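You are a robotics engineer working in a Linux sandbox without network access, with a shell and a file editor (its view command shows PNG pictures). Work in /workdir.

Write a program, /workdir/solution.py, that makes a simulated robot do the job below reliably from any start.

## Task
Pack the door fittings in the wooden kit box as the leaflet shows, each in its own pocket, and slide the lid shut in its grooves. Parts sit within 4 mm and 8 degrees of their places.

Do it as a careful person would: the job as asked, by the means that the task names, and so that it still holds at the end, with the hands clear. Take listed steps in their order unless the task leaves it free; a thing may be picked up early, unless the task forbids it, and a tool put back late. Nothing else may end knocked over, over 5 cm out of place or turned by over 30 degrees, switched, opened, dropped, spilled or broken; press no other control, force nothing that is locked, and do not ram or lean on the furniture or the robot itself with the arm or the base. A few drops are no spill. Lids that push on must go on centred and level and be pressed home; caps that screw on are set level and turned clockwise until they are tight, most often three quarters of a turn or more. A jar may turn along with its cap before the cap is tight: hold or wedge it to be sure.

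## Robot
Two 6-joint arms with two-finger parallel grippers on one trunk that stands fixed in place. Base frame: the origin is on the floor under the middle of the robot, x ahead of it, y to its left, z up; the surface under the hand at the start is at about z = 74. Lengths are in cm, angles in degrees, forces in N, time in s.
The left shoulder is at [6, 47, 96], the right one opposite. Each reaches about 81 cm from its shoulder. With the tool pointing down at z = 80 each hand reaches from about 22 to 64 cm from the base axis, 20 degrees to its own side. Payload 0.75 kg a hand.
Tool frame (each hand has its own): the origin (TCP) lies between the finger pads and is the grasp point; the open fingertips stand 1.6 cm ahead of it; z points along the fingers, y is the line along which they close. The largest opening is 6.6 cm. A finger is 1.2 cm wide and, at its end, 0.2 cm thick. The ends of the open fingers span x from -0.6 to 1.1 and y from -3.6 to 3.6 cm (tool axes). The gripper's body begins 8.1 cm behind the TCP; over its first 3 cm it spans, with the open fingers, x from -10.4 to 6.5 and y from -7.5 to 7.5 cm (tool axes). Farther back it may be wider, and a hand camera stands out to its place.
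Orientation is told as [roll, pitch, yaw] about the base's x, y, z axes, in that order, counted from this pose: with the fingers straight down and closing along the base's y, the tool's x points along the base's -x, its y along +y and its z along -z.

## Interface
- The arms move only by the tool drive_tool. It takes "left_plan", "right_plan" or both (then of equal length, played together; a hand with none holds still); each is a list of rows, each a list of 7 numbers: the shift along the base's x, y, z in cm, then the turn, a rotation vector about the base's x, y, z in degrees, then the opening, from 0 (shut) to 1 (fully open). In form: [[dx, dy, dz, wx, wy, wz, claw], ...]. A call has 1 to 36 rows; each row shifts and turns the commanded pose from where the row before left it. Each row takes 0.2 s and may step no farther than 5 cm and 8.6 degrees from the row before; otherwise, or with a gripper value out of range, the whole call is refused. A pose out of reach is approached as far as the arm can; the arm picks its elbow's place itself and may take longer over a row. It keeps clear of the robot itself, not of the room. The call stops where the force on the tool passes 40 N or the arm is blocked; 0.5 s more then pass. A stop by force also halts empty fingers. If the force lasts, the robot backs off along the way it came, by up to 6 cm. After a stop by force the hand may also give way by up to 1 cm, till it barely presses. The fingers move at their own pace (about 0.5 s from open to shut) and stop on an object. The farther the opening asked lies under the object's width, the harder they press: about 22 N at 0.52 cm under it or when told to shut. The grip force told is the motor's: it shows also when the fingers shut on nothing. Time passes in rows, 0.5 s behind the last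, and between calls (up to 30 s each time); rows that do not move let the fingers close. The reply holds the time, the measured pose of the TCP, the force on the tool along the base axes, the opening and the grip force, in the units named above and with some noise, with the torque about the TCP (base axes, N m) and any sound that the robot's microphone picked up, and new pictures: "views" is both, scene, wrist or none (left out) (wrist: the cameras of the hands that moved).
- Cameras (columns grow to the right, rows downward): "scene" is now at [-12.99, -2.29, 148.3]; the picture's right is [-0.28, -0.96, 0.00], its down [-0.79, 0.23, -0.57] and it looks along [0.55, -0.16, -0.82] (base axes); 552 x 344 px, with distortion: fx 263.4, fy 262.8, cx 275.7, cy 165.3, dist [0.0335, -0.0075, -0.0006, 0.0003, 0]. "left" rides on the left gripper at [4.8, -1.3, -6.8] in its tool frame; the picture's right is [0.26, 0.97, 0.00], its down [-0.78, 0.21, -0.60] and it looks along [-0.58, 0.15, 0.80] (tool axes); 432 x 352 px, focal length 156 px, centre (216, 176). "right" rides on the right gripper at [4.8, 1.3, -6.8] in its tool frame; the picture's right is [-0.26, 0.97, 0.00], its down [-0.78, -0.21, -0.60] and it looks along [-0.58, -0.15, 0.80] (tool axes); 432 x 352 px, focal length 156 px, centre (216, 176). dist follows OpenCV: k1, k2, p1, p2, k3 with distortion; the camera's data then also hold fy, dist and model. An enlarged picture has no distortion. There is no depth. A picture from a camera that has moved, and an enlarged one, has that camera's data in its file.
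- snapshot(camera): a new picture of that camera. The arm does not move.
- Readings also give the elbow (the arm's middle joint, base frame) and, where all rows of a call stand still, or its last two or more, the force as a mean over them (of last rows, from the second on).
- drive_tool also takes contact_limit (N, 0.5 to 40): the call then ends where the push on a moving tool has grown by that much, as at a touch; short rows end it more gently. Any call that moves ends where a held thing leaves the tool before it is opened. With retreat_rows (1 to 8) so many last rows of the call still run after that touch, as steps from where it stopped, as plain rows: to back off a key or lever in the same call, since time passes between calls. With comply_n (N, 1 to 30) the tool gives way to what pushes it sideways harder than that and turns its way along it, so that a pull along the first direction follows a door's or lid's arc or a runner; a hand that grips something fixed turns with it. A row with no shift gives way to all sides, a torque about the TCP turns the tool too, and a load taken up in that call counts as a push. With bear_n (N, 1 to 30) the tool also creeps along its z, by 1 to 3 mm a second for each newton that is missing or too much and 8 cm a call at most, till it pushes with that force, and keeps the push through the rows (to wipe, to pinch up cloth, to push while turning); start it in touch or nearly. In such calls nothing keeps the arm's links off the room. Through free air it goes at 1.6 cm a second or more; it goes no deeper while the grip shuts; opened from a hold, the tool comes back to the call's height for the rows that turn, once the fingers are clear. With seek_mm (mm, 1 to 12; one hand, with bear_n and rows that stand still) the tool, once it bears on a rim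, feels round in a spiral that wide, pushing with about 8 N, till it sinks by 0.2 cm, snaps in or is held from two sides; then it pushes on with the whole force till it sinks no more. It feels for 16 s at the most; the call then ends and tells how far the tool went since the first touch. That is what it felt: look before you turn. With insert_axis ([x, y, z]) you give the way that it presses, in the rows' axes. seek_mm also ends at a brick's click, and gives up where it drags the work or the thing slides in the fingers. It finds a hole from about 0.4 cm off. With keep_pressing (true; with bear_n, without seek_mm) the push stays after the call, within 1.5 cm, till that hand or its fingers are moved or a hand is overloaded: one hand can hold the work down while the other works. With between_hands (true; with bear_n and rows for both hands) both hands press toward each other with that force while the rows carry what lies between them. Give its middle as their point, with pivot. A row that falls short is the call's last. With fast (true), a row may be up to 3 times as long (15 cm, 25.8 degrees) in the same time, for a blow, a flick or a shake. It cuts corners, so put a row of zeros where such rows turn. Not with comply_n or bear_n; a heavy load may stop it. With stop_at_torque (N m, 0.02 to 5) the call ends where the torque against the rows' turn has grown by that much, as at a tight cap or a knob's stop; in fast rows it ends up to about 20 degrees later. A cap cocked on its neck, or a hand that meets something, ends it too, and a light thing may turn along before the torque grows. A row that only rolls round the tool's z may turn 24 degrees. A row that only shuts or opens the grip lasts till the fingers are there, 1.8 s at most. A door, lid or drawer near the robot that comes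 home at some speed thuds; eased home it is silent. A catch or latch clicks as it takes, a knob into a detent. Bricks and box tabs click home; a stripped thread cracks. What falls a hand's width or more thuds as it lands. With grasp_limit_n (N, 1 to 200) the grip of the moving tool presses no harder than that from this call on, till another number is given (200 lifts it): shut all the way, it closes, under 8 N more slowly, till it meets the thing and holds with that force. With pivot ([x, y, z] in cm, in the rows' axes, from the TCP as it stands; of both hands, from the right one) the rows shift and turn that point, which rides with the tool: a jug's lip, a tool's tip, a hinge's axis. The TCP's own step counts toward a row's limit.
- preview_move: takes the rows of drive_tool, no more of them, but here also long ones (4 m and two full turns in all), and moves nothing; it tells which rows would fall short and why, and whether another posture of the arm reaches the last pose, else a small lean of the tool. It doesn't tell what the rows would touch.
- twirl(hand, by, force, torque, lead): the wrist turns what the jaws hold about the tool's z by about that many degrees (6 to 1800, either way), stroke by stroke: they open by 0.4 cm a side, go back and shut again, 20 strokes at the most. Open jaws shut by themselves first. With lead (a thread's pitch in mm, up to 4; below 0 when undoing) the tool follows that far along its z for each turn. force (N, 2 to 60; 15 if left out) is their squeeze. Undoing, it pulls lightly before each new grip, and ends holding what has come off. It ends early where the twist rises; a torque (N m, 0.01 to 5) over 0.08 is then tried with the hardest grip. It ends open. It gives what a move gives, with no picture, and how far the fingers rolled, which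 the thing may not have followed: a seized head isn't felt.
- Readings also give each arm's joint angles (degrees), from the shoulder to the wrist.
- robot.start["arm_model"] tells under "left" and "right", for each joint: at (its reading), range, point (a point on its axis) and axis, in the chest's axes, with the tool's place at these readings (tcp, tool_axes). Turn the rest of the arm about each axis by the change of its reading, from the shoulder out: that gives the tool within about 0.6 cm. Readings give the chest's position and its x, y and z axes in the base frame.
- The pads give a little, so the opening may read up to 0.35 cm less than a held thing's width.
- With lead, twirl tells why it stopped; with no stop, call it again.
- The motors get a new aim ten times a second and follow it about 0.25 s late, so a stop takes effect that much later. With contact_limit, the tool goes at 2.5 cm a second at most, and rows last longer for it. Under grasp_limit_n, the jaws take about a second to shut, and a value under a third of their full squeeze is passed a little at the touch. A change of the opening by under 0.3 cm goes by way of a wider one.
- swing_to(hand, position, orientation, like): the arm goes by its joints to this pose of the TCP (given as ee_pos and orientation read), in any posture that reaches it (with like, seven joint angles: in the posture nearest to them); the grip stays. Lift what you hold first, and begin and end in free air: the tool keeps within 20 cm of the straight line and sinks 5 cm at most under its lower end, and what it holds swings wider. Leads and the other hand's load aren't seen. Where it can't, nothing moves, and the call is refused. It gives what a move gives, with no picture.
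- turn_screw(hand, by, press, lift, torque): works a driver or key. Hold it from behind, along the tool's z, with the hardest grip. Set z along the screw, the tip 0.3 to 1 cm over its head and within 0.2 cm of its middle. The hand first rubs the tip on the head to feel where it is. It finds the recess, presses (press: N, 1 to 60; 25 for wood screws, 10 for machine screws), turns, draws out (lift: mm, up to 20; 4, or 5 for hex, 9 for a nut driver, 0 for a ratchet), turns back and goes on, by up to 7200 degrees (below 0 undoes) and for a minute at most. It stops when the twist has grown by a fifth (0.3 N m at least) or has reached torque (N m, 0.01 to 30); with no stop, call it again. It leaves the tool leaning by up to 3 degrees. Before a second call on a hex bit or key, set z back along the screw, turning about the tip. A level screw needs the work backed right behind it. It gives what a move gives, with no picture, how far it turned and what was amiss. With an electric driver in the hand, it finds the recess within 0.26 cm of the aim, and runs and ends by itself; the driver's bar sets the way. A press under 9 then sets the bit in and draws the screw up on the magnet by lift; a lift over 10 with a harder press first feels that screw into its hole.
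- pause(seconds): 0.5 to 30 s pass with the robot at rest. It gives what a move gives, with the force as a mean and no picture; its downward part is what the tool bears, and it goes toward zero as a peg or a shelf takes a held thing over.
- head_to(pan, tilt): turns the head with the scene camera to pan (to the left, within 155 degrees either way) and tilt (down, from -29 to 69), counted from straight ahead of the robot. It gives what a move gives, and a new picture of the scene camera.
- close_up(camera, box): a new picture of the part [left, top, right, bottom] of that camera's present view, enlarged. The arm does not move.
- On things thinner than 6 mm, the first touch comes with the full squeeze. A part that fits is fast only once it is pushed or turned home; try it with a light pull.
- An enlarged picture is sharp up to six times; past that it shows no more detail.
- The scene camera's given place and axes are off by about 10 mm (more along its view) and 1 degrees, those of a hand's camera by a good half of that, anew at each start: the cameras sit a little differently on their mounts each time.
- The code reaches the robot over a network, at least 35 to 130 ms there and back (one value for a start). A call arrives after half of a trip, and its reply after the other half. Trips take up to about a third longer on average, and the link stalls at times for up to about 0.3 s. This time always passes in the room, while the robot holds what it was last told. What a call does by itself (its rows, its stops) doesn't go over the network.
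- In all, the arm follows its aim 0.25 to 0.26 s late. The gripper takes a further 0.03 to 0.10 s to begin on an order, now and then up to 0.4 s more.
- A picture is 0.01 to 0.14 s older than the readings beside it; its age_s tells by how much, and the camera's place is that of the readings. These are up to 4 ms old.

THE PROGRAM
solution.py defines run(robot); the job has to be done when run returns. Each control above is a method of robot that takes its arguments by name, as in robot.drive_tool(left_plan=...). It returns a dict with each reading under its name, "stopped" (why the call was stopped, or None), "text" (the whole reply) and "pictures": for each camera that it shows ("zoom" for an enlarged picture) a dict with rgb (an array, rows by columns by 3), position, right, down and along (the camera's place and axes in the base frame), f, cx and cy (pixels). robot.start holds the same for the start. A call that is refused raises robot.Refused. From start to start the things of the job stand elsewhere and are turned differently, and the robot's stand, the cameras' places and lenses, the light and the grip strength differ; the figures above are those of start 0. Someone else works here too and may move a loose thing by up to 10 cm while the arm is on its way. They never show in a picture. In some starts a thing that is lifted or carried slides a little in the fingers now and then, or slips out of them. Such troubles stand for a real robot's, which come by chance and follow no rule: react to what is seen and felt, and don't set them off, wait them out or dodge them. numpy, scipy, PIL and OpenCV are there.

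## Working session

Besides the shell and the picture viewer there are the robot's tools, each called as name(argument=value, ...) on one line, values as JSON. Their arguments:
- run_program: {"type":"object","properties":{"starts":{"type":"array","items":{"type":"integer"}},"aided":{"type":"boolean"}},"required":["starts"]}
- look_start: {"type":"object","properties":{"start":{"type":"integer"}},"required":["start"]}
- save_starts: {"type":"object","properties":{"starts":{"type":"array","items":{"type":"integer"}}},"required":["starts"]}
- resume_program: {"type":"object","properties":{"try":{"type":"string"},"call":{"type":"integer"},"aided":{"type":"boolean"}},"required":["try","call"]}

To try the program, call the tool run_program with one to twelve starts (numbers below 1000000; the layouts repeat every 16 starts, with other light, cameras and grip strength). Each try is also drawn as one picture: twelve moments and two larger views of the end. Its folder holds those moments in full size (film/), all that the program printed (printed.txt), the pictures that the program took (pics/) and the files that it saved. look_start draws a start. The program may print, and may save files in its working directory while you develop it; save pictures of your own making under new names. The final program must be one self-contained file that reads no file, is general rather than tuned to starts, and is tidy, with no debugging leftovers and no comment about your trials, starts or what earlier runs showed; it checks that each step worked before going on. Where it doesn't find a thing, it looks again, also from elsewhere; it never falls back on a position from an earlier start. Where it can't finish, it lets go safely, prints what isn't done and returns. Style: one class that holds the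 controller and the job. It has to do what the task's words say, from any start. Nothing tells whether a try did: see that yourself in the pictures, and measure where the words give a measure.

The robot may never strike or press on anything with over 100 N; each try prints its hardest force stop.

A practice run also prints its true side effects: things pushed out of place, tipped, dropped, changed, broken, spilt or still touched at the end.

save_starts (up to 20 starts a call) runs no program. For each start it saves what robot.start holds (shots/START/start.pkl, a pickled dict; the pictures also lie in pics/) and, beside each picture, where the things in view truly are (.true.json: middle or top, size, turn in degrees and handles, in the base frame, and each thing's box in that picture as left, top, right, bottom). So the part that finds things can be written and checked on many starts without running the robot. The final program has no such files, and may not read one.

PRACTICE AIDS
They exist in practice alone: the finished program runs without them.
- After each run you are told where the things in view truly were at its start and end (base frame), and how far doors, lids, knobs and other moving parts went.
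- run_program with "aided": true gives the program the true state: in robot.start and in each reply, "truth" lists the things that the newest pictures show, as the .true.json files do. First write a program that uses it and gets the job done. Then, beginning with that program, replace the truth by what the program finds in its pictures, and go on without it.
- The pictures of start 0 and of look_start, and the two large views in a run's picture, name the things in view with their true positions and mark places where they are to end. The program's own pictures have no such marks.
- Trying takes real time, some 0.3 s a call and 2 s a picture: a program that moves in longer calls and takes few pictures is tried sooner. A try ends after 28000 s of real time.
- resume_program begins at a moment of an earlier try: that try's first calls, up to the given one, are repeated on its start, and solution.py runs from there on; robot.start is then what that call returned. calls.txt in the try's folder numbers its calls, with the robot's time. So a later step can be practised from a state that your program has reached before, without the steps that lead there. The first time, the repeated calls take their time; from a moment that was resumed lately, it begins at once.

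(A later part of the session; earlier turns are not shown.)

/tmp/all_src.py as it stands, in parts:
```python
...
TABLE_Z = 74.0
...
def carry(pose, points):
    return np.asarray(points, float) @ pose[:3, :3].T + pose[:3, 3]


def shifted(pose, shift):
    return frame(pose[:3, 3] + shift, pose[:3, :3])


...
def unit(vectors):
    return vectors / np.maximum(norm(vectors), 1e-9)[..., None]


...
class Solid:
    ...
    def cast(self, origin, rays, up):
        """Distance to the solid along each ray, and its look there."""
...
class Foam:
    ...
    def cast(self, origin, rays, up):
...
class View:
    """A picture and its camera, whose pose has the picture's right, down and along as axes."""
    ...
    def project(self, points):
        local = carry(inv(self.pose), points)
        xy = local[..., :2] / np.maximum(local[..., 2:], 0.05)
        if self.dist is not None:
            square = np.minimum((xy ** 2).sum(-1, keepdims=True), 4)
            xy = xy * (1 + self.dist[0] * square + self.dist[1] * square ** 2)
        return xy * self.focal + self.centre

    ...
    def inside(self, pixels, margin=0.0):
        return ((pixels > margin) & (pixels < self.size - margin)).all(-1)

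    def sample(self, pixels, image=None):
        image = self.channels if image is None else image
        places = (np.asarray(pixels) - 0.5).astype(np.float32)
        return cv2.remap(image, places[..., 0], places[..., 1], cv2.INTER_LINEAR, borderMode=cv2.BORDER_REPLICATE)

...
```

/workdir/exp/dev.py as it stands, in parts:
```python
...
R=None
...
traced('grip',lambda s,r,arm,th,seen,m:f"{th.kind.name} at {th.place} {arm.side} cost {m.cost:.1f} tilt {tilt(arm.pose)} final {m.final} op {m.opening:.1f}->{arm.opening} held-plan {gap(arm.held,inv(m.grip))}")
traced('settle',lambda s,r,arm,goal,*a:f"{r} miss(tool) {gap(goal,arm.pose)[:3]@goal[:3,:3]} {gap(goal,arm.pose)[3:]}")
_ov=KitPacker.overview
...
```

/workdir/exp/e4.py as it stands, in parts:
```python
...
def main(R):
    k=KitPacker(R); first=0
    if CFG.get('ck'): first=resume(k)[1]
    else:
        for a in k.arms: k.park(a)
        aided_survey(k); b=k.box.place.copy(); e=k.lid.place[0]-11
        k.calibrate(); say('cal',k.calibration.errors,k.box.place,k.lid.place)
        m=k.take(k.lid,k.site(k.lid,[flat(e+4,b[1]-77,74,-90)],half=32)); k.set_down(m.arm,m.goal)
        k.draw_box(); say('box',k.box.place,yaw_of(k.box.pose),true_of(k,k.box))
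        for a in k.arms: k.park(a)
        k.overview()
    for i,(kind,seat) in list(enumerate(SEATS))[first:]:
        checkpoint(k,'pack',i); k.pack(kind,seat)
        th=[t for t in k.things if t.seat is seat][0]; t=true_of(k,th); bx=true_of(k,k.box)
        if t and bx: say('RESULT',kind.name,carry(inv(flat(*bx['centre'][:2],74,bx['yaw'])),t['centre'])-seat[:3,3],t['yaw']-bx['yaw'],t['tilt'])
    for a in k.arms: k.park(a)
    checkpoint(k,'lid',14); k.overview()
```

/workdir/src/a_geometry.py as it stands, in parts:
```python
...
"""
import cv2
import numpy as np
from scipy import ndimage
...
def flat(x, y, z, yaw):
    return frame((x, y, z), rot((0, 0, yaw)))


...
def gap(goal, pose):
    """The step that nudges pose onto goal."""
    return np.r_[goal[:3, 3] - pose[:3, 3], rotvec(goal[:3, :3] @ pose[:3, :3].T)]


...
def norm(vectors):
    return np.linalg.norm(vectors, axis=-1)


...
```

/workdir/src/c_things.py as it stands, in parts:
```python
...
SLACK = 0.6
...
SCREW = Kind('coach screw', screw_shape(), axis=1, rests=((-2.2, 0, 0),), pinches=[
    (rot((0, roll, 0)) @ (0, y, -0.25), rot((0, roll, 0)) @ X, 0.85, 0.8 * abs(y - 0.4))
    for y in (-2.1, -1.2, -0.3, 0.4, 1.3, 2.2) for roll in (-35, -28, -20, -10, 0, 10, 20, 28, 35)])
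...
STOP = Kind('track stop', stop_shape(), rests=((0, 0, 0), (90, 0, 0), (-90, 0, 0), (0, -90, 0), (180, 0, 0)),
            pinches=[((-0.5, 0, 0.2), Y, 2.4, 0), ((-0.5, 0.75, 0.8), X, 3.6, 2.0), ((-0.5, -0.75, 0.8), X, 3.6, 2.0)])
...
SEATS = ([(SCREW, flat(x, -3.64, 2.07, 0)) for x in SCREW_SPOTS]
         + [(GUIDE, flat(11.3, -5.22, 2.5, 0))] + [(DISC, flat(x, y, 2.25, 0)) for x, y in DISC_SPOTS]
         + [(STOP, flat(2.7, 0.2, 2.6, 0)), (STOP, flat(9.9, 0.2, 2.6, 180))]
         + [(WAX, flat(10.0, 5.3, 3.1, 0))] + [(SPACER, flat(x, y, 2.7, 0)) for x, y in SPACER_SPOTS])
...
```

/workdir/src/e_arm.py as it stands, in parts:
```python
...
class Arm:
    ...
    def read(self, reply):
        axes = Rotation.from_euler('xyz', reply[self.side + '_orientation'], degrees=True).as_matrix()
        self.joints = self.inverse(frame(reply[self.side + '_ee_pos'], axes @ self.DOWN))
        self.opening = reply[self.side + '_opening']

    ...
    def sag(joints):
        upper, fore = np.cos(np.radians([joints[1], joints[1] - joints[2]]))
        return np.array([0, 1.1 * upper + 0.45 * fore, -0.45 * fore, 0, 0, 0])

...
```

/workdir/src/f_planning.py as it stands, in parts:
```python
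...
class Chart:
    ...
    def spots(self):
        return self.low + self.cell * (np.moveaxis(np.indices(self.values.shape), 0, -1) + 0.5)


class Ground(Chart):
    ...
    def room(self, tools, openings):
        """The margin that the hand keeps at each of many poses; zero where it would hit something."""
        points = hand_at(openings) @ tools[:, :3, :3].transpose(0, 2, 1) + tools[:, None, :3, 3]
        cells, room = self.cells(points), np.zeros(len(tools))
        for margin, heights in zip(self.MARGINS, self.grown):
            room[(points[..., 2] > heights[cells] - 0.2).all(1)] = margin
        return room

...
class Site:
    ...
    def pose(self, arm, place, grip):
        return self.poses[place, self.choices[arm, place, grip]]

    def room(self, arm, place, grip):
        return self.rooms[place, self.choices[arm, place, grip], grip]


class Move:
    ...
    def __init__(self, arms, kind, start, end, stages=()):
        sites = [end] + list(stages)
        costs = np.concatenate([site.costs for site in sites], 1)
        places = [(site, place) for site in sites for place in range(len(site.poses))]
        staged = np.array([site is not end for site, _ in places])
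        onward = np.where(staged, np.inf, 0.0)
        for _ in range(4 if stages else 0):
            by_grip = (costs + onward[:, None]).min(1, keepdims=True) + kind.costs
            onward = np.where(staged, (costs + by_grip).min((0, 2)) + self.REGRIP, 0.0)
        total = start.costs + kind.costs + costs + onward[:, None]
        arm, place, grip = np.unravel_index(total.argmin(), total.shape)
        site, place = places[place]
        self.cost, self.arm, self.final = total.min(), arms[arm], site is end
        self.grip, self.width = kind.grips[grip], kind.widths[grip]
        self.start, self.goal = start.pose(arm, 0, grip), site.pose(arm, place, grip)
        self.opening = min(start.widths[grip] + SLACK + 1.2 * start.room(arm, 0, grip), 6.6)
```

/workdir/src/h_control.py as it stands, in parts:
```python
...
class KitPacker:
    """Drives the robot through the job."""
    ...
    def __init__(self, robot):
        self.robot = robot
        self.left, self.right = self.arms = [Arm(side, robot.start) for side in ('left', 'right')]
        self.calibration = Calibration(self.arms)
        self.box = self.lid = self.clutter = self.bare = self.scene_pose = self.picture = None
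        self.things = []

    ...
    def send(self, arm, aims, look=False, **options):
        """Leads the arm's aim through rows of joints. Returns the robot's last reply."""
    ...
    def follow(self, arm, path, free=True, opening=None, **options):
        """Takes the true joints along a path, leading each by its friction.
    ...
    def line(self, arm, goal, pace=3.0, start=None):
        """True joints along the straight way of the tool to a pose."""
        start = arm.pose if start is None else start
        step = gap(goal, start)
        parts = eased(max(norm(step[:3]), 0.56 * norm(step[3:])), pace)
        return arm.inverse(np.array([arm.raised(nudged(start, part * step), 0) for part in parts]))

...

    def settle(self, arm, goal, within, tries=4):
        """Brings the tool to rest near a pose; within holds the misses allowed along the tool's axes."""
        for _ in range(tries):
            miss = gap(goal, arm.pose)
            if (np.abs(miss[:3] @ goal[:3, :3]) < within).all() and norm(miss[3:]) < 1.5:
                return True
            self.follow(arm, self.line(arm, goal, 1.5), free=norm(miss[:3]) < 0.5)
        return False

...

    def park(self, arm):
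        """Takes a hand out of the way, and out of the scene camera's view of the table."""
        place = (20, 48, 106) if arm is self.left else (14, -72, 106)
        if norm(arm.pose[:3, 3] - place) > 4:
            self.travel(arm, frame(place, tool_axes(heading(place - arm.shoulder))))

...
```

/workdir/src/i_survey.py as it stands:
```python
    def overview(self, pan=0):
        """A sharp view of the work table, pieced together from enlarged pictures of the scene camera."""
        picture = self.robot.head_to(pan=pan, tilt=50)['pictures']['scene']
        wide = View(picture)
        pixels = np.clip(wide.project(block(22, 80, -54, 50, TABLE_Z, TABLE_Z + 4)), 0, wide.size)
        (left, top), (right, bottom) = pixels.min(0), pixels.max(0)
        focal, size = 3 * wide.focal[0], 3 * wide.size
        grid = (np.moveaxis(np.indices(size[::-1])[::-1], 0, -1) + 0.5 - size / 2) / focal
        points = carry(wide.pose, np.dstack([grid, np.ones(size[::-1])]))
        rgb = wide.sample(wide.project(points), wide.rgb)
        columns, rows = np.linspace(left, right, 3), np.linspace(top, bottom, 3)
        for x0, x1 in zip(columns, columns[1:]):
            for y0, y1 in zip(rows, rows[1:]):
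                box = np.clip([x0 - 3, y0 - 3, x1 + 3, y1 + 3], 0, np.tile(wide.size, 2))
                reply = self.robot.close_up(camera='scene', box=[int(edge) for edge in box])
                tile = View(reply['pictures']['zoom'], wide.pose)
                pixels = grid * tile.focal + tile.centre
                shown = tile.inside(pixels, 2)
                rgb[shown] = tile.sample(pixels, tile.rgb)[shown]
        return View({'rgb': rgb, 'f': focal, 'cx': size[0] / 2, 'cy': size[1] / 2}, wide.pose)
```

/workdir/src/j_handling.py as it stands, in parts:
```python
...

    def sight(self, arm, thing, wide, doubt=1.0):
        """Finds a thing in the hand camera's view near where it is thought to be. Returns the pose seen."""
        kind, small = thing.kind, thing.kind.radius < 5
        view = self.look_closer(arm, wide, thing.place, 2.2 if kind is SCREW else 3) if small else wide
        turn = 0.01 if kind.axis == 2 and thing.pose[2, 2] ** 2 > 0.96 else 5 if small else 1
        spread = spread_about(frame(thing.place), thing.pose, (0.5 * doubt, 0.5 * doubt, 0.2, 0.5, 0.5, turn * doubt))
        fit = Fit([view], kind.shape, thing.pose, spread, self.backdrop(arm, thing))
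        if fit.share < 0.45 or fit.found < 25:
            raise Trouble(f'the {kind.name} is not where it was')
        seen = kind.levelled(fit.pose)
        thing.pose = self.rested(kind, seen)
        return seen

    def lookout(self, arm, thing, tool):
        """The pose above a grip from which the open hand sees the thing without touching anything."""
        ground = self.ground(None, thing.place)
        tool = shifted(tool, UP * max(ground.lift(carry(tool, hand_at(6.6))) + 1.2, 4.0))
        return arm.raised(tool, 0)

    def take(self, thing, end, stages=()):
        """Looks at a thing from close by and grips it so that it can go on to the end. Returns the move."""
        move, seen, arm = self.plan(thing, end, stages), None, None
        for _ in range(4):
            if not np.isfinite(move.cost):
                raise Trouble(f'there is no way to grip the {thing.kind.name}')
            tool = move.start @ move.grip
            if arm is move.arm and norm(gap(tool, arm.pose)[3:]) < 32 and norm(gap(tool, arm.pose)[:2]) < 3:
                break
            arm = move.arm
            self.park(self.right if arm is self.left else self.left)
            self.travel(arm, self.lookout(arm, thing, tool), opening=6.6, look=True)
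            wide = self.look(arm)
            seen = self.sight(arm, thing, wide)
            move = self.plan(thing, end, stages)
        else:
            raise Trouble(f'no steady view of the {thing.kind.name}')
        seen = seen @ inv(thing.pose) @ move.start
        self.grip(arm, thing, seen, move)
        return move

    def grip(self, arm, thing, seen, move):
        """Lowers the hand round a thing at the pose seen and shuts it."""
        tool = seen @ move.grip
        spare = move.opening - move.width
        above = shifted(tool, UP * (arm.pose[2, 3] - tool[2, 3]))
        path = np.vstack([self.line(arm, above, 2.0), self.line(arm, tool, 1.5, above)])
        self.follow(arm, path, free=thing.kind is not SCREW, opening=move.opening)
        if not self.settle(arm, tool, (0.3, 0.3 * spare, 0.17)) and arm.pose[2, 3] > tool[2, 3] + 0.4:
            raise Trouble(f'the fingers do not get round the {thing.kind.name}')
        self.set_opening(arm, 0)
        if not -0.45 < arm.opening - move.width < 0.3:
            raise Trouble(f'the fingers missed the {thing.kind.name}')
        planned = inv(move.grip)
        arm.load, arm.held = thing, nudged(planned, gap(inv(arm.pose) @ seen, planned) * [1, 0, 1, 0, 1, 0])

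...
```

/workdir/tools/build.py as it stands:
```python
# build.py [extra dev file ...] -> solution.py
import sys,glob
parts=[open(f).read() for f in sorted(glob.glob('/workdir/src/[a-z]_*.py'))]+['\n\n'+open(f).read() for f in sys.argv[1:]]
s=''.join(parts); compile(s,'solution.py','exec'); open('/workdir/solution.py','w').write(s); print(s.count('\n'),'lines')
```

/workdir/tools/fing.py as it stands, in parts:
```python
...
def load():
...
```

View /workdir/runs/011_start4/film.png

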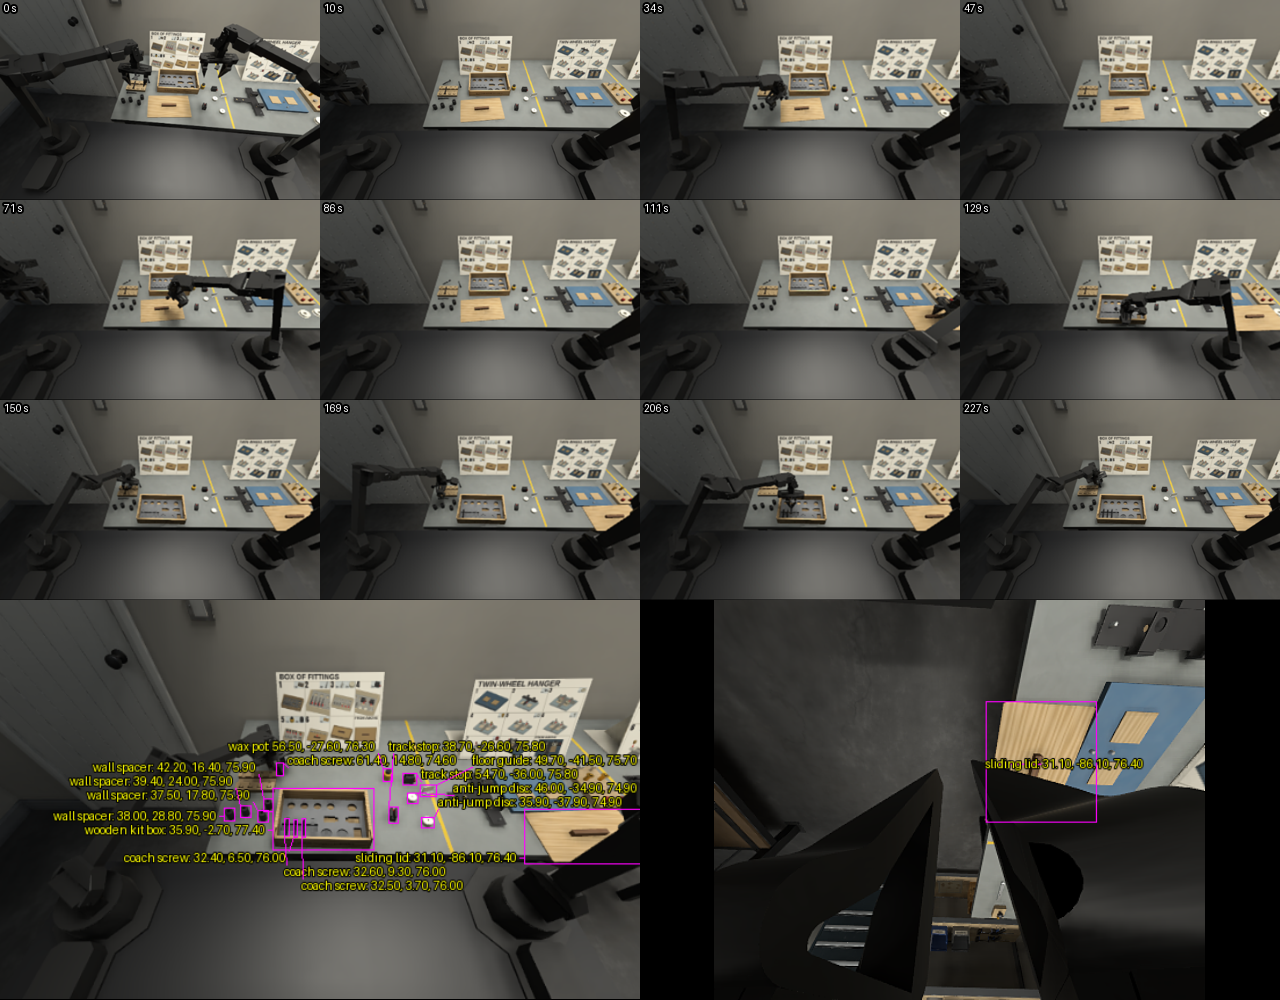

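```bash
cd /workdir && cat > tools/calls.py <<'E'
import sys,pickle,numpy as np
np.set_printoptions(suppress=True,precision=2,linewidth=190)
log=pickle.load(open(f'/workdir/runs/{sys.argv[1]}/dbg/log.pkl','rb'))
for n,name,kw,r in log:
    if int(sys.argv[2])<=n<=int(sys.argv[3]) and name=='drive_tool':
        s='left' if 'left_plan' in kw else 'right'; p=np.array(kw[s+'_plan'])
        print(n,f"t{r['t']:.1f}",s[0],len(p),'sum',p[:,:6].sum(0),'claw',round(p[-1,6]*6.6,1),'->',np.array(r[s+'_ee_pos']),np.array(r[s+'_orientation']),'F',r[s+'_wrist_force'],'op',r[s+'_opening'],r[s+'_finger_force'],{k:v for k,v in kw.items() if 'plan' not in k and k!='views'} or '',(r['stopped'] or '')[:40])
E
python3 tools/calls.py 011_start4 81 88; python3 tools/calls.py 011_start7 48 53; python3 tools/calls.py 011_start4 59 62;  python3 tools/calls.py 011_start4 31 33
```

```text
81 t219.0 l 19 sum [ 28.37  11.89  -6.16  -4.76 -25.8   22.53] claw 6.6 -> [62.05 14.32 79.73] [-12.4 -19.   22. ] F [-4.7, 2.7, 3.3] op 6.6 0.0  
83 t222.2 l 11 sum [-0.32 -0.47 -3.1  -0.69 -0.68  0.03] claw 2.8 -> [61.52 14.21 76.46] [-12.9 -19.   22.5] F [-17.2, 10.9, 5.3] op 2.81 0.1  
84 t223.3 l 2 sum [ 0.06  0.22 -0.03  0.04  0.21  0.17] claw 2.8 -> [61.59 14.16 76.45] [-13.1 -19.1  22.6] F [-18.6, 12.1, 4.1] op 2.78 0.1  
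85 t224.3 l 2 sum [-0.28  0.25 -0.6   0.56  0.72 -0.09] claw 2.8 -> [61.58 14.18 76.44] [-12.9 -19.   22.4] F [-16.3, 9.8, 5.3] op 2.76 0.0  
86 t225.3 l 2 sum [-0.06  0.09 -0.37  0.05  0.02  0.1 ] claw 2.8 -> [61.61 14.16 76.42] [-13.  -19.   22.4] F [4.4, -3.7, 8.5] op 2.78 0.0  
87 t226.3 l 2 sum [-0.23  0.07 -0.32  0.4   0.36 -0.01] claw 2.8 -> [61.59 14.15 76.41] [-13.  -19.4  22.3] F [6.7, -6.2, 9.9] op 2.78 0.1  
88 t227.1 l 1 sum [0. 0. 0. 0. 0. 0.] claw 0.0 -> [61.56 14.3  76.35] [-12.6 -19.3  22.2] F [-3.2, 1.3, 0.2] op 1.73 0.1  stopped in row 1 (left hand): the force 
48 t144.8 l 20 sum [ 23.07  -6.06 -27.21  18.47   5.15  -2.2 ] claw 6.6 -> [43.3  42.45 79.45] [20.2  0.7  3.4] F [3.5, -0.8, 4.8] op 6.55 0.1  
50 t148.0 l 10 sum [ 0.6  -0.41 -3.5  -0.3  -0.47 -0.02] claw 2.3 -> [43.05 42.18 76.  ] [20.5  1.5  3.2] F [-16.1, 2.4, 15.4] op 2.18 0.1  
51 t149.0 l 2 sum [ 0.02  0.15 -0.    0.   -0.    0.22] claw 2.3 -> [43.08 42.18 76.  ] [20.5  1.5  3.2] F [-17.2, 1.6, 15.3] op 2.18 0.1  
52 t149.9 l 2 sum [ 0.26  0.04 -0.3  -0.29 -0.5   0.19] claw 2.3 -> [43.12 42.16 75.95] [20.4  1.5  3.1] F [-18.2, 0.7, 25.5] op 2.11 0.1  
53 t151.1 l 2 sum [ 0.22  0.06 -0.25 -0.2  -0.49  0.29] claw 2.3 -> [43.11 42.26 76.04] [20.5  1.6  3.1] F [-4.2, 0.6, 4.3] op 2.37 0.0  stopped in row 2 (left hand): the force 
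59 t172.4 l 11 sum [-0.66 -0.14 -3.95  0.35 -0.29  0.04] claw 2.8 -> [46.45 23.22 76.32] [  2.9   0.9 -86.8] F [-3.8, 1.6, 13.8] op 2.69 0.1  
60 t173.7 l 3 sum [ 0.54 -0.21  0.34 -0.63 -0.59  0.13] claw 2.8 -> [46.65 23.14 76.16] [  2.9   0.7 -86.9] F [-13.4, 6.9, 12.2] op 2.71 0.0  
61 t174.8 l 2 sum [-0.47  0.33 -0.34  0.53  0.65  0.05] claw 2.8 -> [46.45 23.23 75.74] [  2.7   0.9 -86.8] F [-5.0, 1.6, 5.5] op 2.76 0.1  
62 t175.8 l 1 sum [0. 0. 0. 0. 0. 0.] claw 0.0 -> [46.29 23.31 75.65] [  2.3   1.2 -86.9] F [-6.9, 2.8, 7.9] op 0.79 28.7  
31 t109.6 r 5 sum [ 0.42 -0.42  0.09 -0.65 -0.54  0.31] claw 0.0 -> [ 30.85 -86.75  77.39] [  1.2  -2.3 -91.3] F [-9.6, 14.4, 20.5] op 1.54 29.5  
32 t111.4 r 1 sum [0. 0. 0. 0. 0. 0.] claw 2.3 -> [ 30.82 -86.71  77.47] [  1.   -2.1 -91.2] F [-4.3, 6.3, -0.4] op 2.23 0.1  
33 t113.0 r 5 sum [ 0.31 -0.74  9.99 -2.76 -1.65 -0.05] claw 2.3 -> [ 30.9  -86.85  84.28] [  1.3  -2.5 -91.3] F [-0.5, 2.9, -7.4] op 2.23 0.0  
```

```bash
cd /workdir && python3 - <<'E'
s=open('src/h_control.py').read()
a=s.index("    def settle(self"); b=s.index("    def park(self")
s=s[:a]+'''    def settle(self, arm, goal, within):
        """Corrects small misses of a pose, till they are within those given for the tool's axes or it is held up."""
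        above = np.inf
        for _ in range(3):
            miss = gap(goal, arm.pose)
            if (np.abs(miss[:3] @ goal[:3, :3]) < within).all() or miss[2] < -0.8:
                return
            if 0.1 < 0.7 * above < -miss[2]:
                return
            above = -miss[2] if miss[2] < -0.1 else np.inf
            self.follow(arm, self.line(arm, goal, 1.5))

    def set_opening(self, arm, opening):
        """Moves the jaws while the arm pushes in no direction."""
        arm.claw = float(np.clip(opening / 6.6, 0, 1))
        return self.send(arm, np.array([arm.joints + arm.sag(arm.joints)] * 2))

'''+s[b:]
open('src/h_control.py','w').write(s)
s=open('src/j_handling.py').read()
s=s.replace('''        spare = move.opening - move.width
''','''        spare = move.opening - move.width
''').replace('''        self.follow(arm, path, free=thing.kind is not SCREW, opening=move.opening)
        if not self.settle(arm, tool, (0.3, 0.3 * spare, 0.17)) and arm.pose[2, 3] > tool[2, 3] + 0.4:
''','''        self.follow(arm, path, opening=move.opening)
        self.settle(arm, tool, (0.3, 0.3 * spare, 0.17))
        if arm.pose[2, 3] > tool[2, 3] + 0.45:
''')
s=s.replace('''    def sight(self, arm, thing, wide, doubt=1.0):
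''','''    def sight(self, arm, thing, wide, doubt=1.0, closely=True):
''').replace("3) if small else wide","3) if small and closely else wide")
s=s.replace('''            seen = self.sight(arm, thing, wide)
            move =''','''            seen = self.sight(arm, thing, wide)
            self.sight_neighbours(arm, thing, wide)
            move =''')
s=s.replace('''    def lookout(self''','''    def sight_neighbours(self, arm, thing, wide):
        """Corrects the poses of the things that the fingers will come near."""
        for other in self.things:
            if (other is not thing and other.seat is None and thing.kind.radius < 5
                    and norm(other.place - thing.place) < other.kind.radius + 5.5):
                with contextlib.suppress(Trouble):
                    self.sight(arm, other, wide, closely=False)

    def lookout(self''')
open('src/j_handling.py','w').write(s)
s=open('src/f_planning.py').read()
s=s.replace("""        self.opening = min(start.widths[grip] + SLACK + 1.2 * start.room(arm, 0, grip), 6.6)""","""        spare = start.room(arm, 0, grip) * (0.4 if abs((self.start @ self.grip)[2, 1]) > 0.1 else 1.0)
        self.opening = min(start.widths[grip] + SLACK + spare, 6.6)""")
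open('src/f_planning.py','w').write(s)
s=open('src/a_geometry.py').read()
s=s.replace('import cv2\n','import contextlib\n\nimport cv2\n')
open('src/a_geometry.py','w').write(s)
s=open('exp/e4.py').read()
s=s.replace("flat(e+4,","flat(e+1.5,").replace("    for i,(kind,seat) in list(enumerate(SEATS))[first:]:\n","    for i,(kind,seat) in list(enumerate(SEATS))[first:]:\n").replace("if t.seat is seat][0]","if t.seat is seat][0]")
open('exp/e4.py','w').write(s)
s=open('exp/dev.py').read()
s=s.replace('''f"{r} miss(tool)''','''f"miss(tool)''')
open('exp/dev.py','w').write(s)
E
python3 tools/build.py exp/dev.py exp/e4.py
```

```text
1482 lines
```

run_program(starts=[5,11], aided=true)

```text
start 5: the program ran to its end; ended at 141 s after 47 calls; force stops 0; side effects: none; picture: runs/012_start5/film.png
truly, at the start (base frame, cm): wooden kit box middle [60.8, -4.8, 77.4], turned -89.0 degrees; sliding lid middle [36.1, -5.8, 75.2], turned -90.0 degrees; wall spacer middle [34.7, 22.0, 75.9], turned -60.0 degrees; wall spacer middle [35.0, 14.2, 75.9], turned -79.0 degrees; wall spacer middle [29.8, 13.8, 75.9], turned -129.0 degrees; wall spacer middle [39.5, 28.0, 75.9], turned 141.0 degrees; coach screw middle [62.1, 27.7, 74.6], turned -160.0 degrees; coach screw middle [32.1, 29.9, 74.6], turned 103.0 degrees; coach screw middle [57.6, 16.7, 74.6], turned 141.0 degrees; coach screw middle [39.4, 19.3, 74.6], turned 0.0 degrees; track stop middle [40.3, -27.3, 75.8], turned 11.0 degrees; track stop middle [70.5, -31.9, 75.8], turned 34.0 degrees; anti-jump disc middle [54.7, -24.8, 74.9], turned -60.0 degrees; anti-jump disc middle [69.3, -47.5, 74.9], turned 97.0 degrees; floor guide middle [31.4, -35.2, 75.7], turned 4.0 degrees; wax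 pot middle [59.3, -37.8, 76.3], turned -177.0 degrees
truly, at the end (base frame, cm): wooden kit box middle [35.3, -4.7, 77.4], turned -91.0 degrees; sliding lid middle [26.8, -82.8, 75.8], turned -90.0 degrees; wall spacer middle [34.7, 22.0, 75.9], turned -60.0 degrees; wall spacer middle [35.0, 14.2, 75.9], turned -79.0 degrees; wall spacer middle [29.8, 13.8, 75.9], turned -129.0 degrees; wall spacer middle [39.5, 28.0, 75.9], turned 141.0 degrees; coach screw middle [66.4, 18.7, 74.6], turned -160.0 degrees; coach screw middle [32.1, 29.9, 74.6], turned 103.0 degrees; coach screw middle [57.6, 16.7, 74.6], turned 141.0 degrees; coach screw middle [39.4, 19.3, 74.6], turned 0.0 degrees; track stop middle [40.3, -27.3, 75.8], turned 11.0 degrees; track stop middle [70.5, -31.9, 75.8], turned 34.0 degrees; anti-jump disc middle [54.7, -24.8, 74.9], turned -60.0 degrees; anti-jump disc middle [69.3, -47.5, 74.9], turned 97.0 degrees; floor guide middle [31.4, -35.2, 75.7], turned 4.0 degrees; wax pot middle [59.3, -37.8, 76.3], turned -177.0 degrees
EXC  "solution.py", line 1202, in sight
    raise Trouble(f'the {kind.name} is not where it was')
<run_path>.Trouble: the coach screw is not where it was

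start 11: the program ran to its end; ended at 153 s after 51 calls; force stops 1, the hardest at 40 N; side effects: none; picture: runs/012_start11/film.png
truly, at the start (base frame, cm): wooden kit box middle [61.3, 8.1, 77.4], turned -93.0 degrees; sliding lid middle [38.0, 5.5, 75.2], turned -98.0 degrees; wall spacer middle [29.3, 28.8, 75.9], turned 140.0 degrees; wall spacer middle [45.3, 25.0, 75.9], turned 97.0 degrees; wall spacer middle [35.8, 27.1, 75.9], turned 115.0 degrees; wall spacer middle [41.4, 37.3, 75.9], turned 145.0 degrees; coach screw middle [53.6, 41.5, 74.6], turned 106.0 degrees; coach screw middle [43.2, 29.9, 74.6], turned 75.0 degrees; coach screw middle [62.7, 30.7, 74.6], turned 6.0 degrees; coach screw middle [32.5, 39.1, 74.6], turned 60.0 degrees; track stop middle [57.0, -12.6, 75.8], turned -8.0 degrees; track stop middle [51.6, -23.5, 75.8], turned 44.0 degrees; anti-jump disc middle [46.5, -15.3, 74.9], turned 62.0 degrees; anti-jump disc middle [40.4, -29.8, 74.9], turned -32.0 degrees; floor guide middle [38.2, -18.3, 75.7], turned 40.0 degrees; wax pot middle [31.6, -33.3, 76.3], turned -164.0 degrees
truly, at the end (base frame, cm): wooden kit box middle [35.7, 4.4, 77.4], turned -89.0 degrees; sliding lid middle [28.4, -69.1, 76.1], turned -90.0 degrees; wall spacer middle [29.3, 28.8, 75.9], turned 140.0 degrees; wall spacer middle [45.3, 25.0, 75.9], turned 97.0 degrees; wall spacer middle [35.8, 27.1, 75.9], turned 115.0 degrees; wall spacer middle [41.4, 37.3, 75.9], turned 145.0 degrees; coach screw middle [53.6, 41.5, 74.6], turned 106.0 degrees; coach screw middle [43.2, 29.9, 74.6], turned 75.0 degrees; coach screw middle [62.7, 30.7, 74.6], turned 6.0 degrees; coach screw middle [32.5, 39.1, 74.6], turned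 60.0 degrees; track stop middle [57.0, -12.6, 75.8], turned -8.0 degrees; track stop middle [51.6, -23.5, 75.8], turned 44.0 degrees; anti-jump disc middle [46.5, -15.3, 74.9], turned 62.0 degrees; anti-jump disc middle [40.4, -29.8, 74.9], turned -32.0 degrees; floor guide middle [38.2, -18.3, 75.7], turned 40.0 degrees; wax pot middle [31.6, -33.3, 76.3], turned -164.0 degrees
EXC  row 2 (left hand): the force on the tool passed its limit at 40 N (the readings are from after the stop); the commanded pose is now the measured one
```

```bash
cd /workdir && grep -a '^\[' runs/012_start11/out.txt | tail -7 | cut -c1-170; python3 tools/calls.py 012_start11 46 51; python3 - <<'E'
import cv2,glob,numpy as np
fs=sorted(glob.glob('/workdir/runs/012_start*/dbg/over*.png'))
print(fs)
ims=[cv2.imread(f)[300:900,300:] for f in fs[:1]+fs[-1:]]
cv2.imwrite('/tmp/a.png',np.vstack(ims))
E
```

```text
[41 134]     fit 041_033_box 0.91 678 [-0.05  0.05  0.07  0.03  0.02  0.35]
[41 134] box [35.82  4.44 74.  ] -89.10771720154887 {'name': 'wooden kit box', 'centre': [35.7, 4.4, 77.4], 'size': [30.0, 18.8, 6.9], 'yaw': -89.0, 'tilt': 0, 'foot_top_
[47 140] CK 47 pack 0
[49 149]     fit 049_034_screw 0.64 117 [ 0.11 -0.07  0.03  0.13  0.13  0.15]
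[51 153]   STOP stopped in row 2 (left hand): the force on the tool passed its limit at 40 N (the readings are from after the stop); the commanded pose is now the measure
[51 153]                             ~~~~~~^^^^^^^^^^^
[51 153] END real 130 cpu 9
48 t148.7 l 32 sum [ 11.57  -8.48 -27.37  -5.3   36.45 140.58] claw 6.6 -> [31.66 39.87 79.34] [ 20.    1.6 148.6] F [3.6, 1.1, 5.3] op 6.59 0.1  
50 t152.0 l 11 sum [ 0.88 -0.13 -3.62 -0.06 -1.13  0.25] claw 1.9 -> [31.79 39.82 75.87] [ 20.    2.1 148.7] F [-17.4, 5.8, 23.6] op 1.78 0.1  
51 t153.2 l 2 sum [ 0.11 -0.04 -0.31  0.31  0.2   0.28] claw 1.9 -> [31.76 39.71 75.9 ] [ 20.2   1.5 148.9] F [-3.3, -0.9, 10.7] op 2.0 0.1  stopped in row 2 (left hand): the force 
['/workdir/runs/012_start11/dbg/over47.png', '/workdir/runs/012_start11/dbg/over7.png', '/workdir/runs/012_start5/dbg/over45.png', '/workdir/runs/012_start5/dbg/over7.png']
```

View /tmp/a.png

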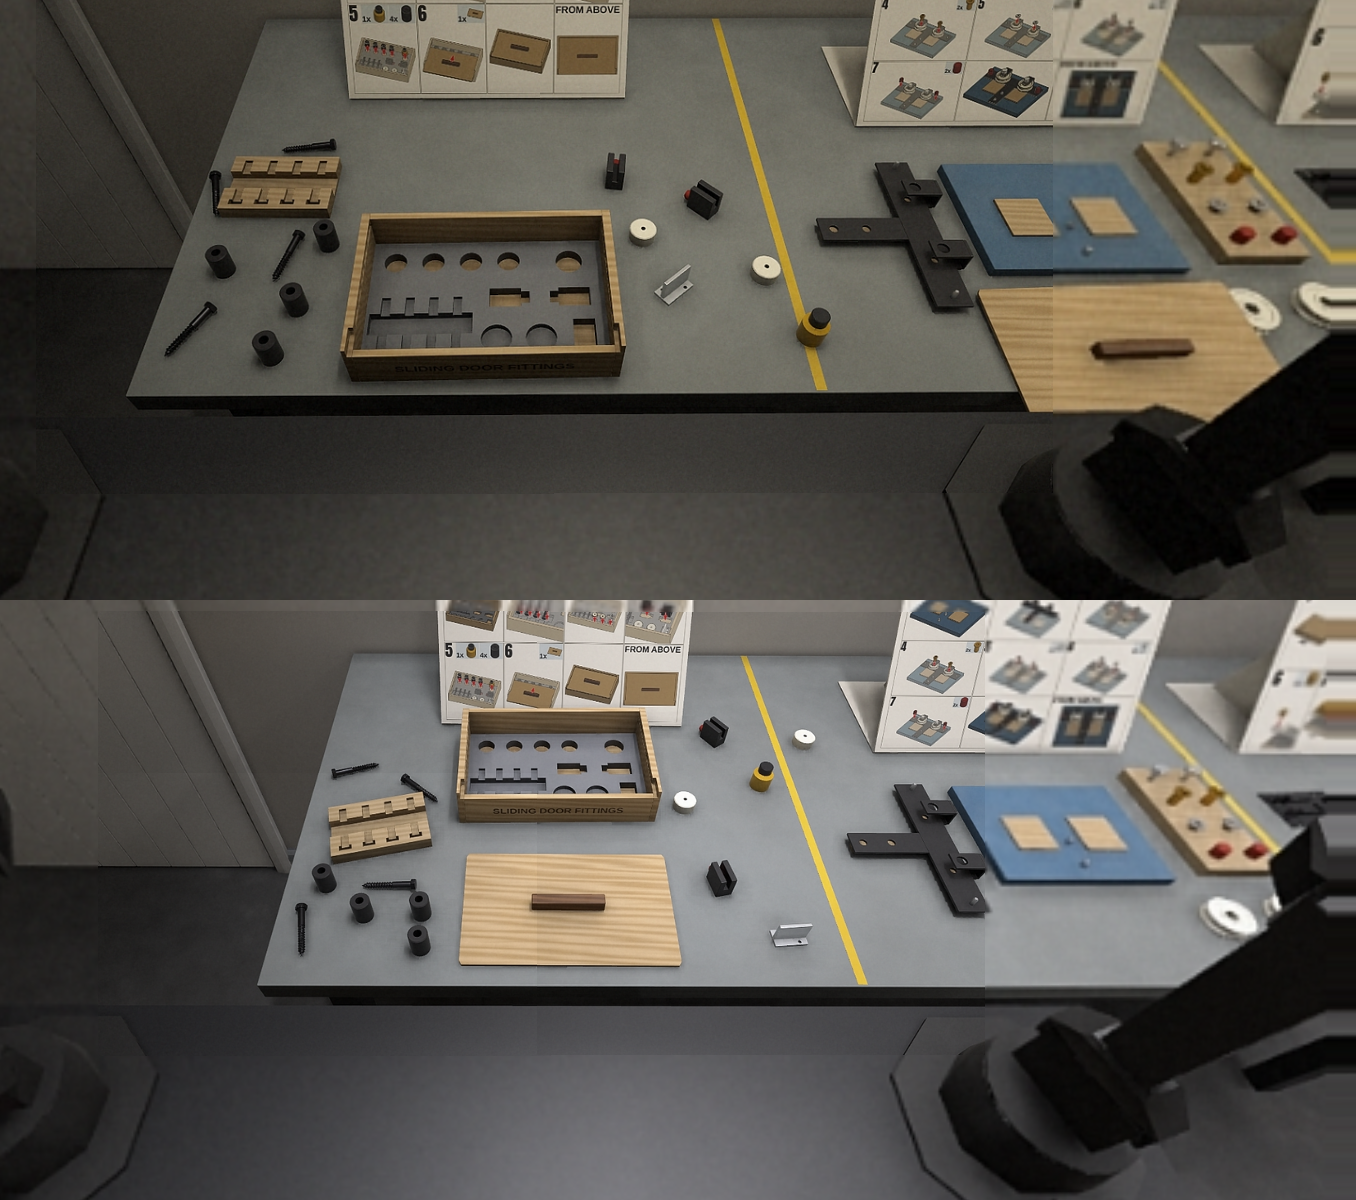

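```bash
cd /workdir && cat > src/g_finding.py <<'E'


# ---------------------------------------------------------------- finding things from above

GREY, DARK, WHITE, WOOD, YELLOW, RED, BLUE = range(7)


def colour_of(light, warmth):
    """Sorts brightness and warmth, both against the table's, into a few colours."""
    tint = warmth / (light + 0.08)
    return np.select([tint > 0.85, tint > 0.3, tint < -0.3, light < 0.6, light > 1.3],
                     [YELLOW, WOOD, BLUE, DARK, WHITE], GREY)


def blurred(values, weights, size):
    """The weighted mean of values round each cell."""
    step = max(1, int(size / 2))
    small = [cv2.GaussianBlur(cv2.resize(np.float32(part), None, fx=1 / step, fy=1 / step,
                                         interpolation=cv2.INTER_AREA), (0, 0), size / step)
             for part in (values * weights[..., None], weights)]
    mean = (small[0] + 1e-7 * values[weights > 0].mean(0)) / (small[1][..., None] + 1e-7)
    return cv2.resize(np.float32(mean), weights.shape[::-1], interpolation=cv2.INTER_LINEAR)


def grown(mask, cells):
    disk = cv2.getStructuringElement(cv2.MORPH_ELLIPSE, (2 * abs(cells) + 1,) * 2)
    return (cv2.dilate if cells > 0 else cv2.erode)(mask.astype(np.uint8), disk) > 0


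class TopView(Chart):
    """A picture laid on the table's plane. Its values are colours, judged against the table nearby."""

    def __init__(self, view, low, high, cell, whole=None):
        super().__init__(low, high, cell, 0)
        self.view, self.origin = view, view.pose[:3, 3]
        self.points = np.dstack([self.spots(), np.full(self.values.shape, TABLE_Z)])
        pixels = view.project(self.points)
        self.shown = view.inside(pixels, 1)
        self.rgb = view.sample(pixels, cv2.GaussianBlur(view.rgb, (0, 0), max(0.5, 3 * cell))) + 1
        if whole is None:
            self.find_table()
        else:
            cells = whole.cells(self.points)
            self.table, self.shade = whole.table[cells], whole.shade[cells]
            self.sort()

    def sort(self):
        red, green, blue = np.moveaxis(self.rgb / self.shade, -1, 0)
        self.light = (red + green + blue) / 3
        self.values = colour_of(self.light, red - blue)
        self.values[(self.values >= WOOD) & (red > 2.1 * green)] = RED
        self.plain = (self.values == GREY) & (np.abs(np.log(self.light)) < 0.17) & self.shown

    def find_table(self):
        """Spreads out from the commonest grey in the middle, following the light, to find the bare table."""
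        x, y, _ = np.moveaxis(self.points, -1, 0)
        middle = (np.abs(x - 48) < 18) & (np.abs(y + 5) < 38) & self.shown
        grey = middle & (np.ptp(self.rgb, axis=2) < 0.3 * self.rgb.mean(2))
        self.shade = np.median(self.rgb[grey], axis=0)
        for _ in range(8):
            self.sort()
            line = grown(self.values == YELLOW, 2) & (self.light > 0.6)
            labels = ndimage.label(grown(self.plain | line, -1))[0]
            self.bare = grown(labels == np.argmax(np.bincount(labels[middle])[1:]) + 1, 1)
            self.shade = blurred(self.rgb, self.bare & ~line, 3.5 / self.cell)
        hull = cv2.convexHull(np.argwhere(self.bare)[:, ::-1].astype(np.int32))
        self.table = cv2.fillConvexPoly(np.zeros(x.shape, np.uint8), hull, 1) > 0

    def render(self, scene, window=np.s_[:, :]):
        """Where the things of a scene would show, and in which colours."""
        rays = unit(self.points[window] - self.origin)
        depth, look = cast(scene, self.origin, rays.reshape(-1, 3))
        return np.isfinite(depth).reshape(rays.shape[:2]), colour_of(*look.T).reshape(rays.shape[:2])

    def window(self, shape, pose, margin):
        """The cells that a thing may cover."""
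        corners = carry(pose, shape.corners) - self.origin
        shadow = self.origin + corners * (TABLE_Z - self.origin[2]) / corners[:, 2:]
        rows, columns = self.cells(np.array([shadow.min(0) - margin, shadow.max(0) + margin]))
        return np.s_[rows[0]:rows[1] + 1, columns[0]:columns[1] + 1]

    def cover(self, things):
        """Where things show, and their colours."""
        covered, colours = np.zeros(self.values.shape, bool), np.full(self.values.shape, GREY)
        for thing in sorted(things, key=lambda thing: -norm(thing.place - self.origin)):
            window = self.window(thing.kind.shape, thing.pose, 0.2)
            shown, colour = self.render([(thing.kind.shape, thing.pose)], window)
            covered[window] |= shown
            colours[window][shown] = colour[shown]
        return covered, colours

    def evidence(self, kind, unknown):
        """For each colour that a thing may have, how far each cell speaks for it."""
        colours = self.values
        if kind.shape.shiny:
            odd = np.abs(np.log(self.light)) > 0.13
            signs = np.where(np.isin(colours, (GREY, WHITE)), np.where(odd, 1.0, -0.3), -0.4)
            layers = {GREY: signs, WHITE: signs}
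        else:
            layers = {GREY: np.where(np.isin(colours, (GREY, WHITE)), 0.0, -0.7)}
            for colour, akin in ((DARK, ()), (WHITE, ()), (WOOD, (RED, YELLOW)), (YELLOW, (RED, WOOD, DARK))):
                layers[colour] = np.where(colours == colour, 1.0, np.where(np.isin(colours, akin), 0.1, -1.0))
            layers[YELLOW][colours == RED] = 1.0 if kind is STOP else -1.0
        return {colour: np.float32(np.where(unknown, 0, layer)) for colour, layer in layers.items()}

    def match(self, kind, pose, layers, window):
        """Slides a thing's likeness over a window. Returns the best score, its share of the most, and the pose."""
        own = self.window(kind.shape, pose, 5 * self.cell)
        shown, colours = self.render([(kind.shape, pose)], own)
        masks = {colour: shown & (colours == colour) for colour in layers}
        main = max(masks, key=lambda colour: masks[colour].sum() * (colour != GREY))
        ring = grown(shown, 4) & ~grown(shown, 2)
        rows, columns = (slice(max(part.start - size, 0), part.stop + size) for part, size in zip(window, shown.shape))
        scores = -0.5 * cv2.filter2D(np.maximum(layers[main][rows, columns], 0), -1, np.float32(ring))
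        for colour, mask in masks.items():
            if mask.any():
                scores += cv2.filter2D(layers[colour][rows, columns], -1, np.float32(mask))
        scores = scores[window[0].start - rows.start:window[0].stop - rows.start,
                        window[1].start - columns.start:window[1].stop - columns.start]
        best = np.unravel_index(scores.argmax(), scores.shape)
        shift = [self.cell * (part.start + at - home.start - size // 2)
                 for part, at, home, size in zip(window, best, own, shown.shape)]
        most = (shown & ((colours != GREY) | kind.shape.shiny)).sum()
        return scores[best] * self.cell ** 2, scores[best] / max(most, 1), shifted(pose, (*shift, 0))
E
python3 - <<'E'
s=open('/workdir/src/i_survey.py').read()
s=s.replace("""                rgb[shown] = tile.sample(pixels, tile.rgb)[shown]
""","""                sharp = tile.sample(pixels, tile.rgb)
                rgb[shown] = (sharp * blurred(soft, shown, 30) / (blurred(sharp, shown, 30) + 0.1))[shown]
""").replace("        rgb = wide.sample(wide.project(points), wide.rgb)\n","        soft = wide.sample(wide.project(points), wide.rgb)\n        rgb = soft.copy()\n")
s=s.replace("""        return View({'rgb': rgb, 'f': focal, 'cx': size[0] / 2, 'cy': size[1] / 2}, wide.pose)""","""        return View({'rgb': rgb, 'f': focal, 'cx': size[0] / 2, 'cy': size[1] / 2}, wide.pose @ self.scene_error)""")
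open('/workdir/src/i_survey.py','w').write(s)
s=open('/workdir/src/h_control.py').read()
s=s.replace("self.box = self.lid = self.clutter = self.bare = self.scene_pose = self.picture = None\n        self.things = []","self.box = self.lid = self.clutter = self.bare = self.picture = None\n        self.things, self.scene_error = [], np.eye(4)")
s=s.replace("(14, -72, 106)","(9, -88, 103)")
open('/workdir/src/h_control.py','w').write(s)
E
cat > exp/e5.py <<'E'
def main(R):
    k=KitPacker(R)
    for a in k.arms: k.park(a)
    k.overview(); pickle.dump(R.truth,open('dbg/truth.pkl','wb'))
    pickle.dump(R.head_to(pan=-35,tilt=50)['pictures']['scene'],open('dbg/side.pkl','wb'))
E
python3 tools/build.py exp/dev.py exp/e5.py
```

```text
1573 lines
```

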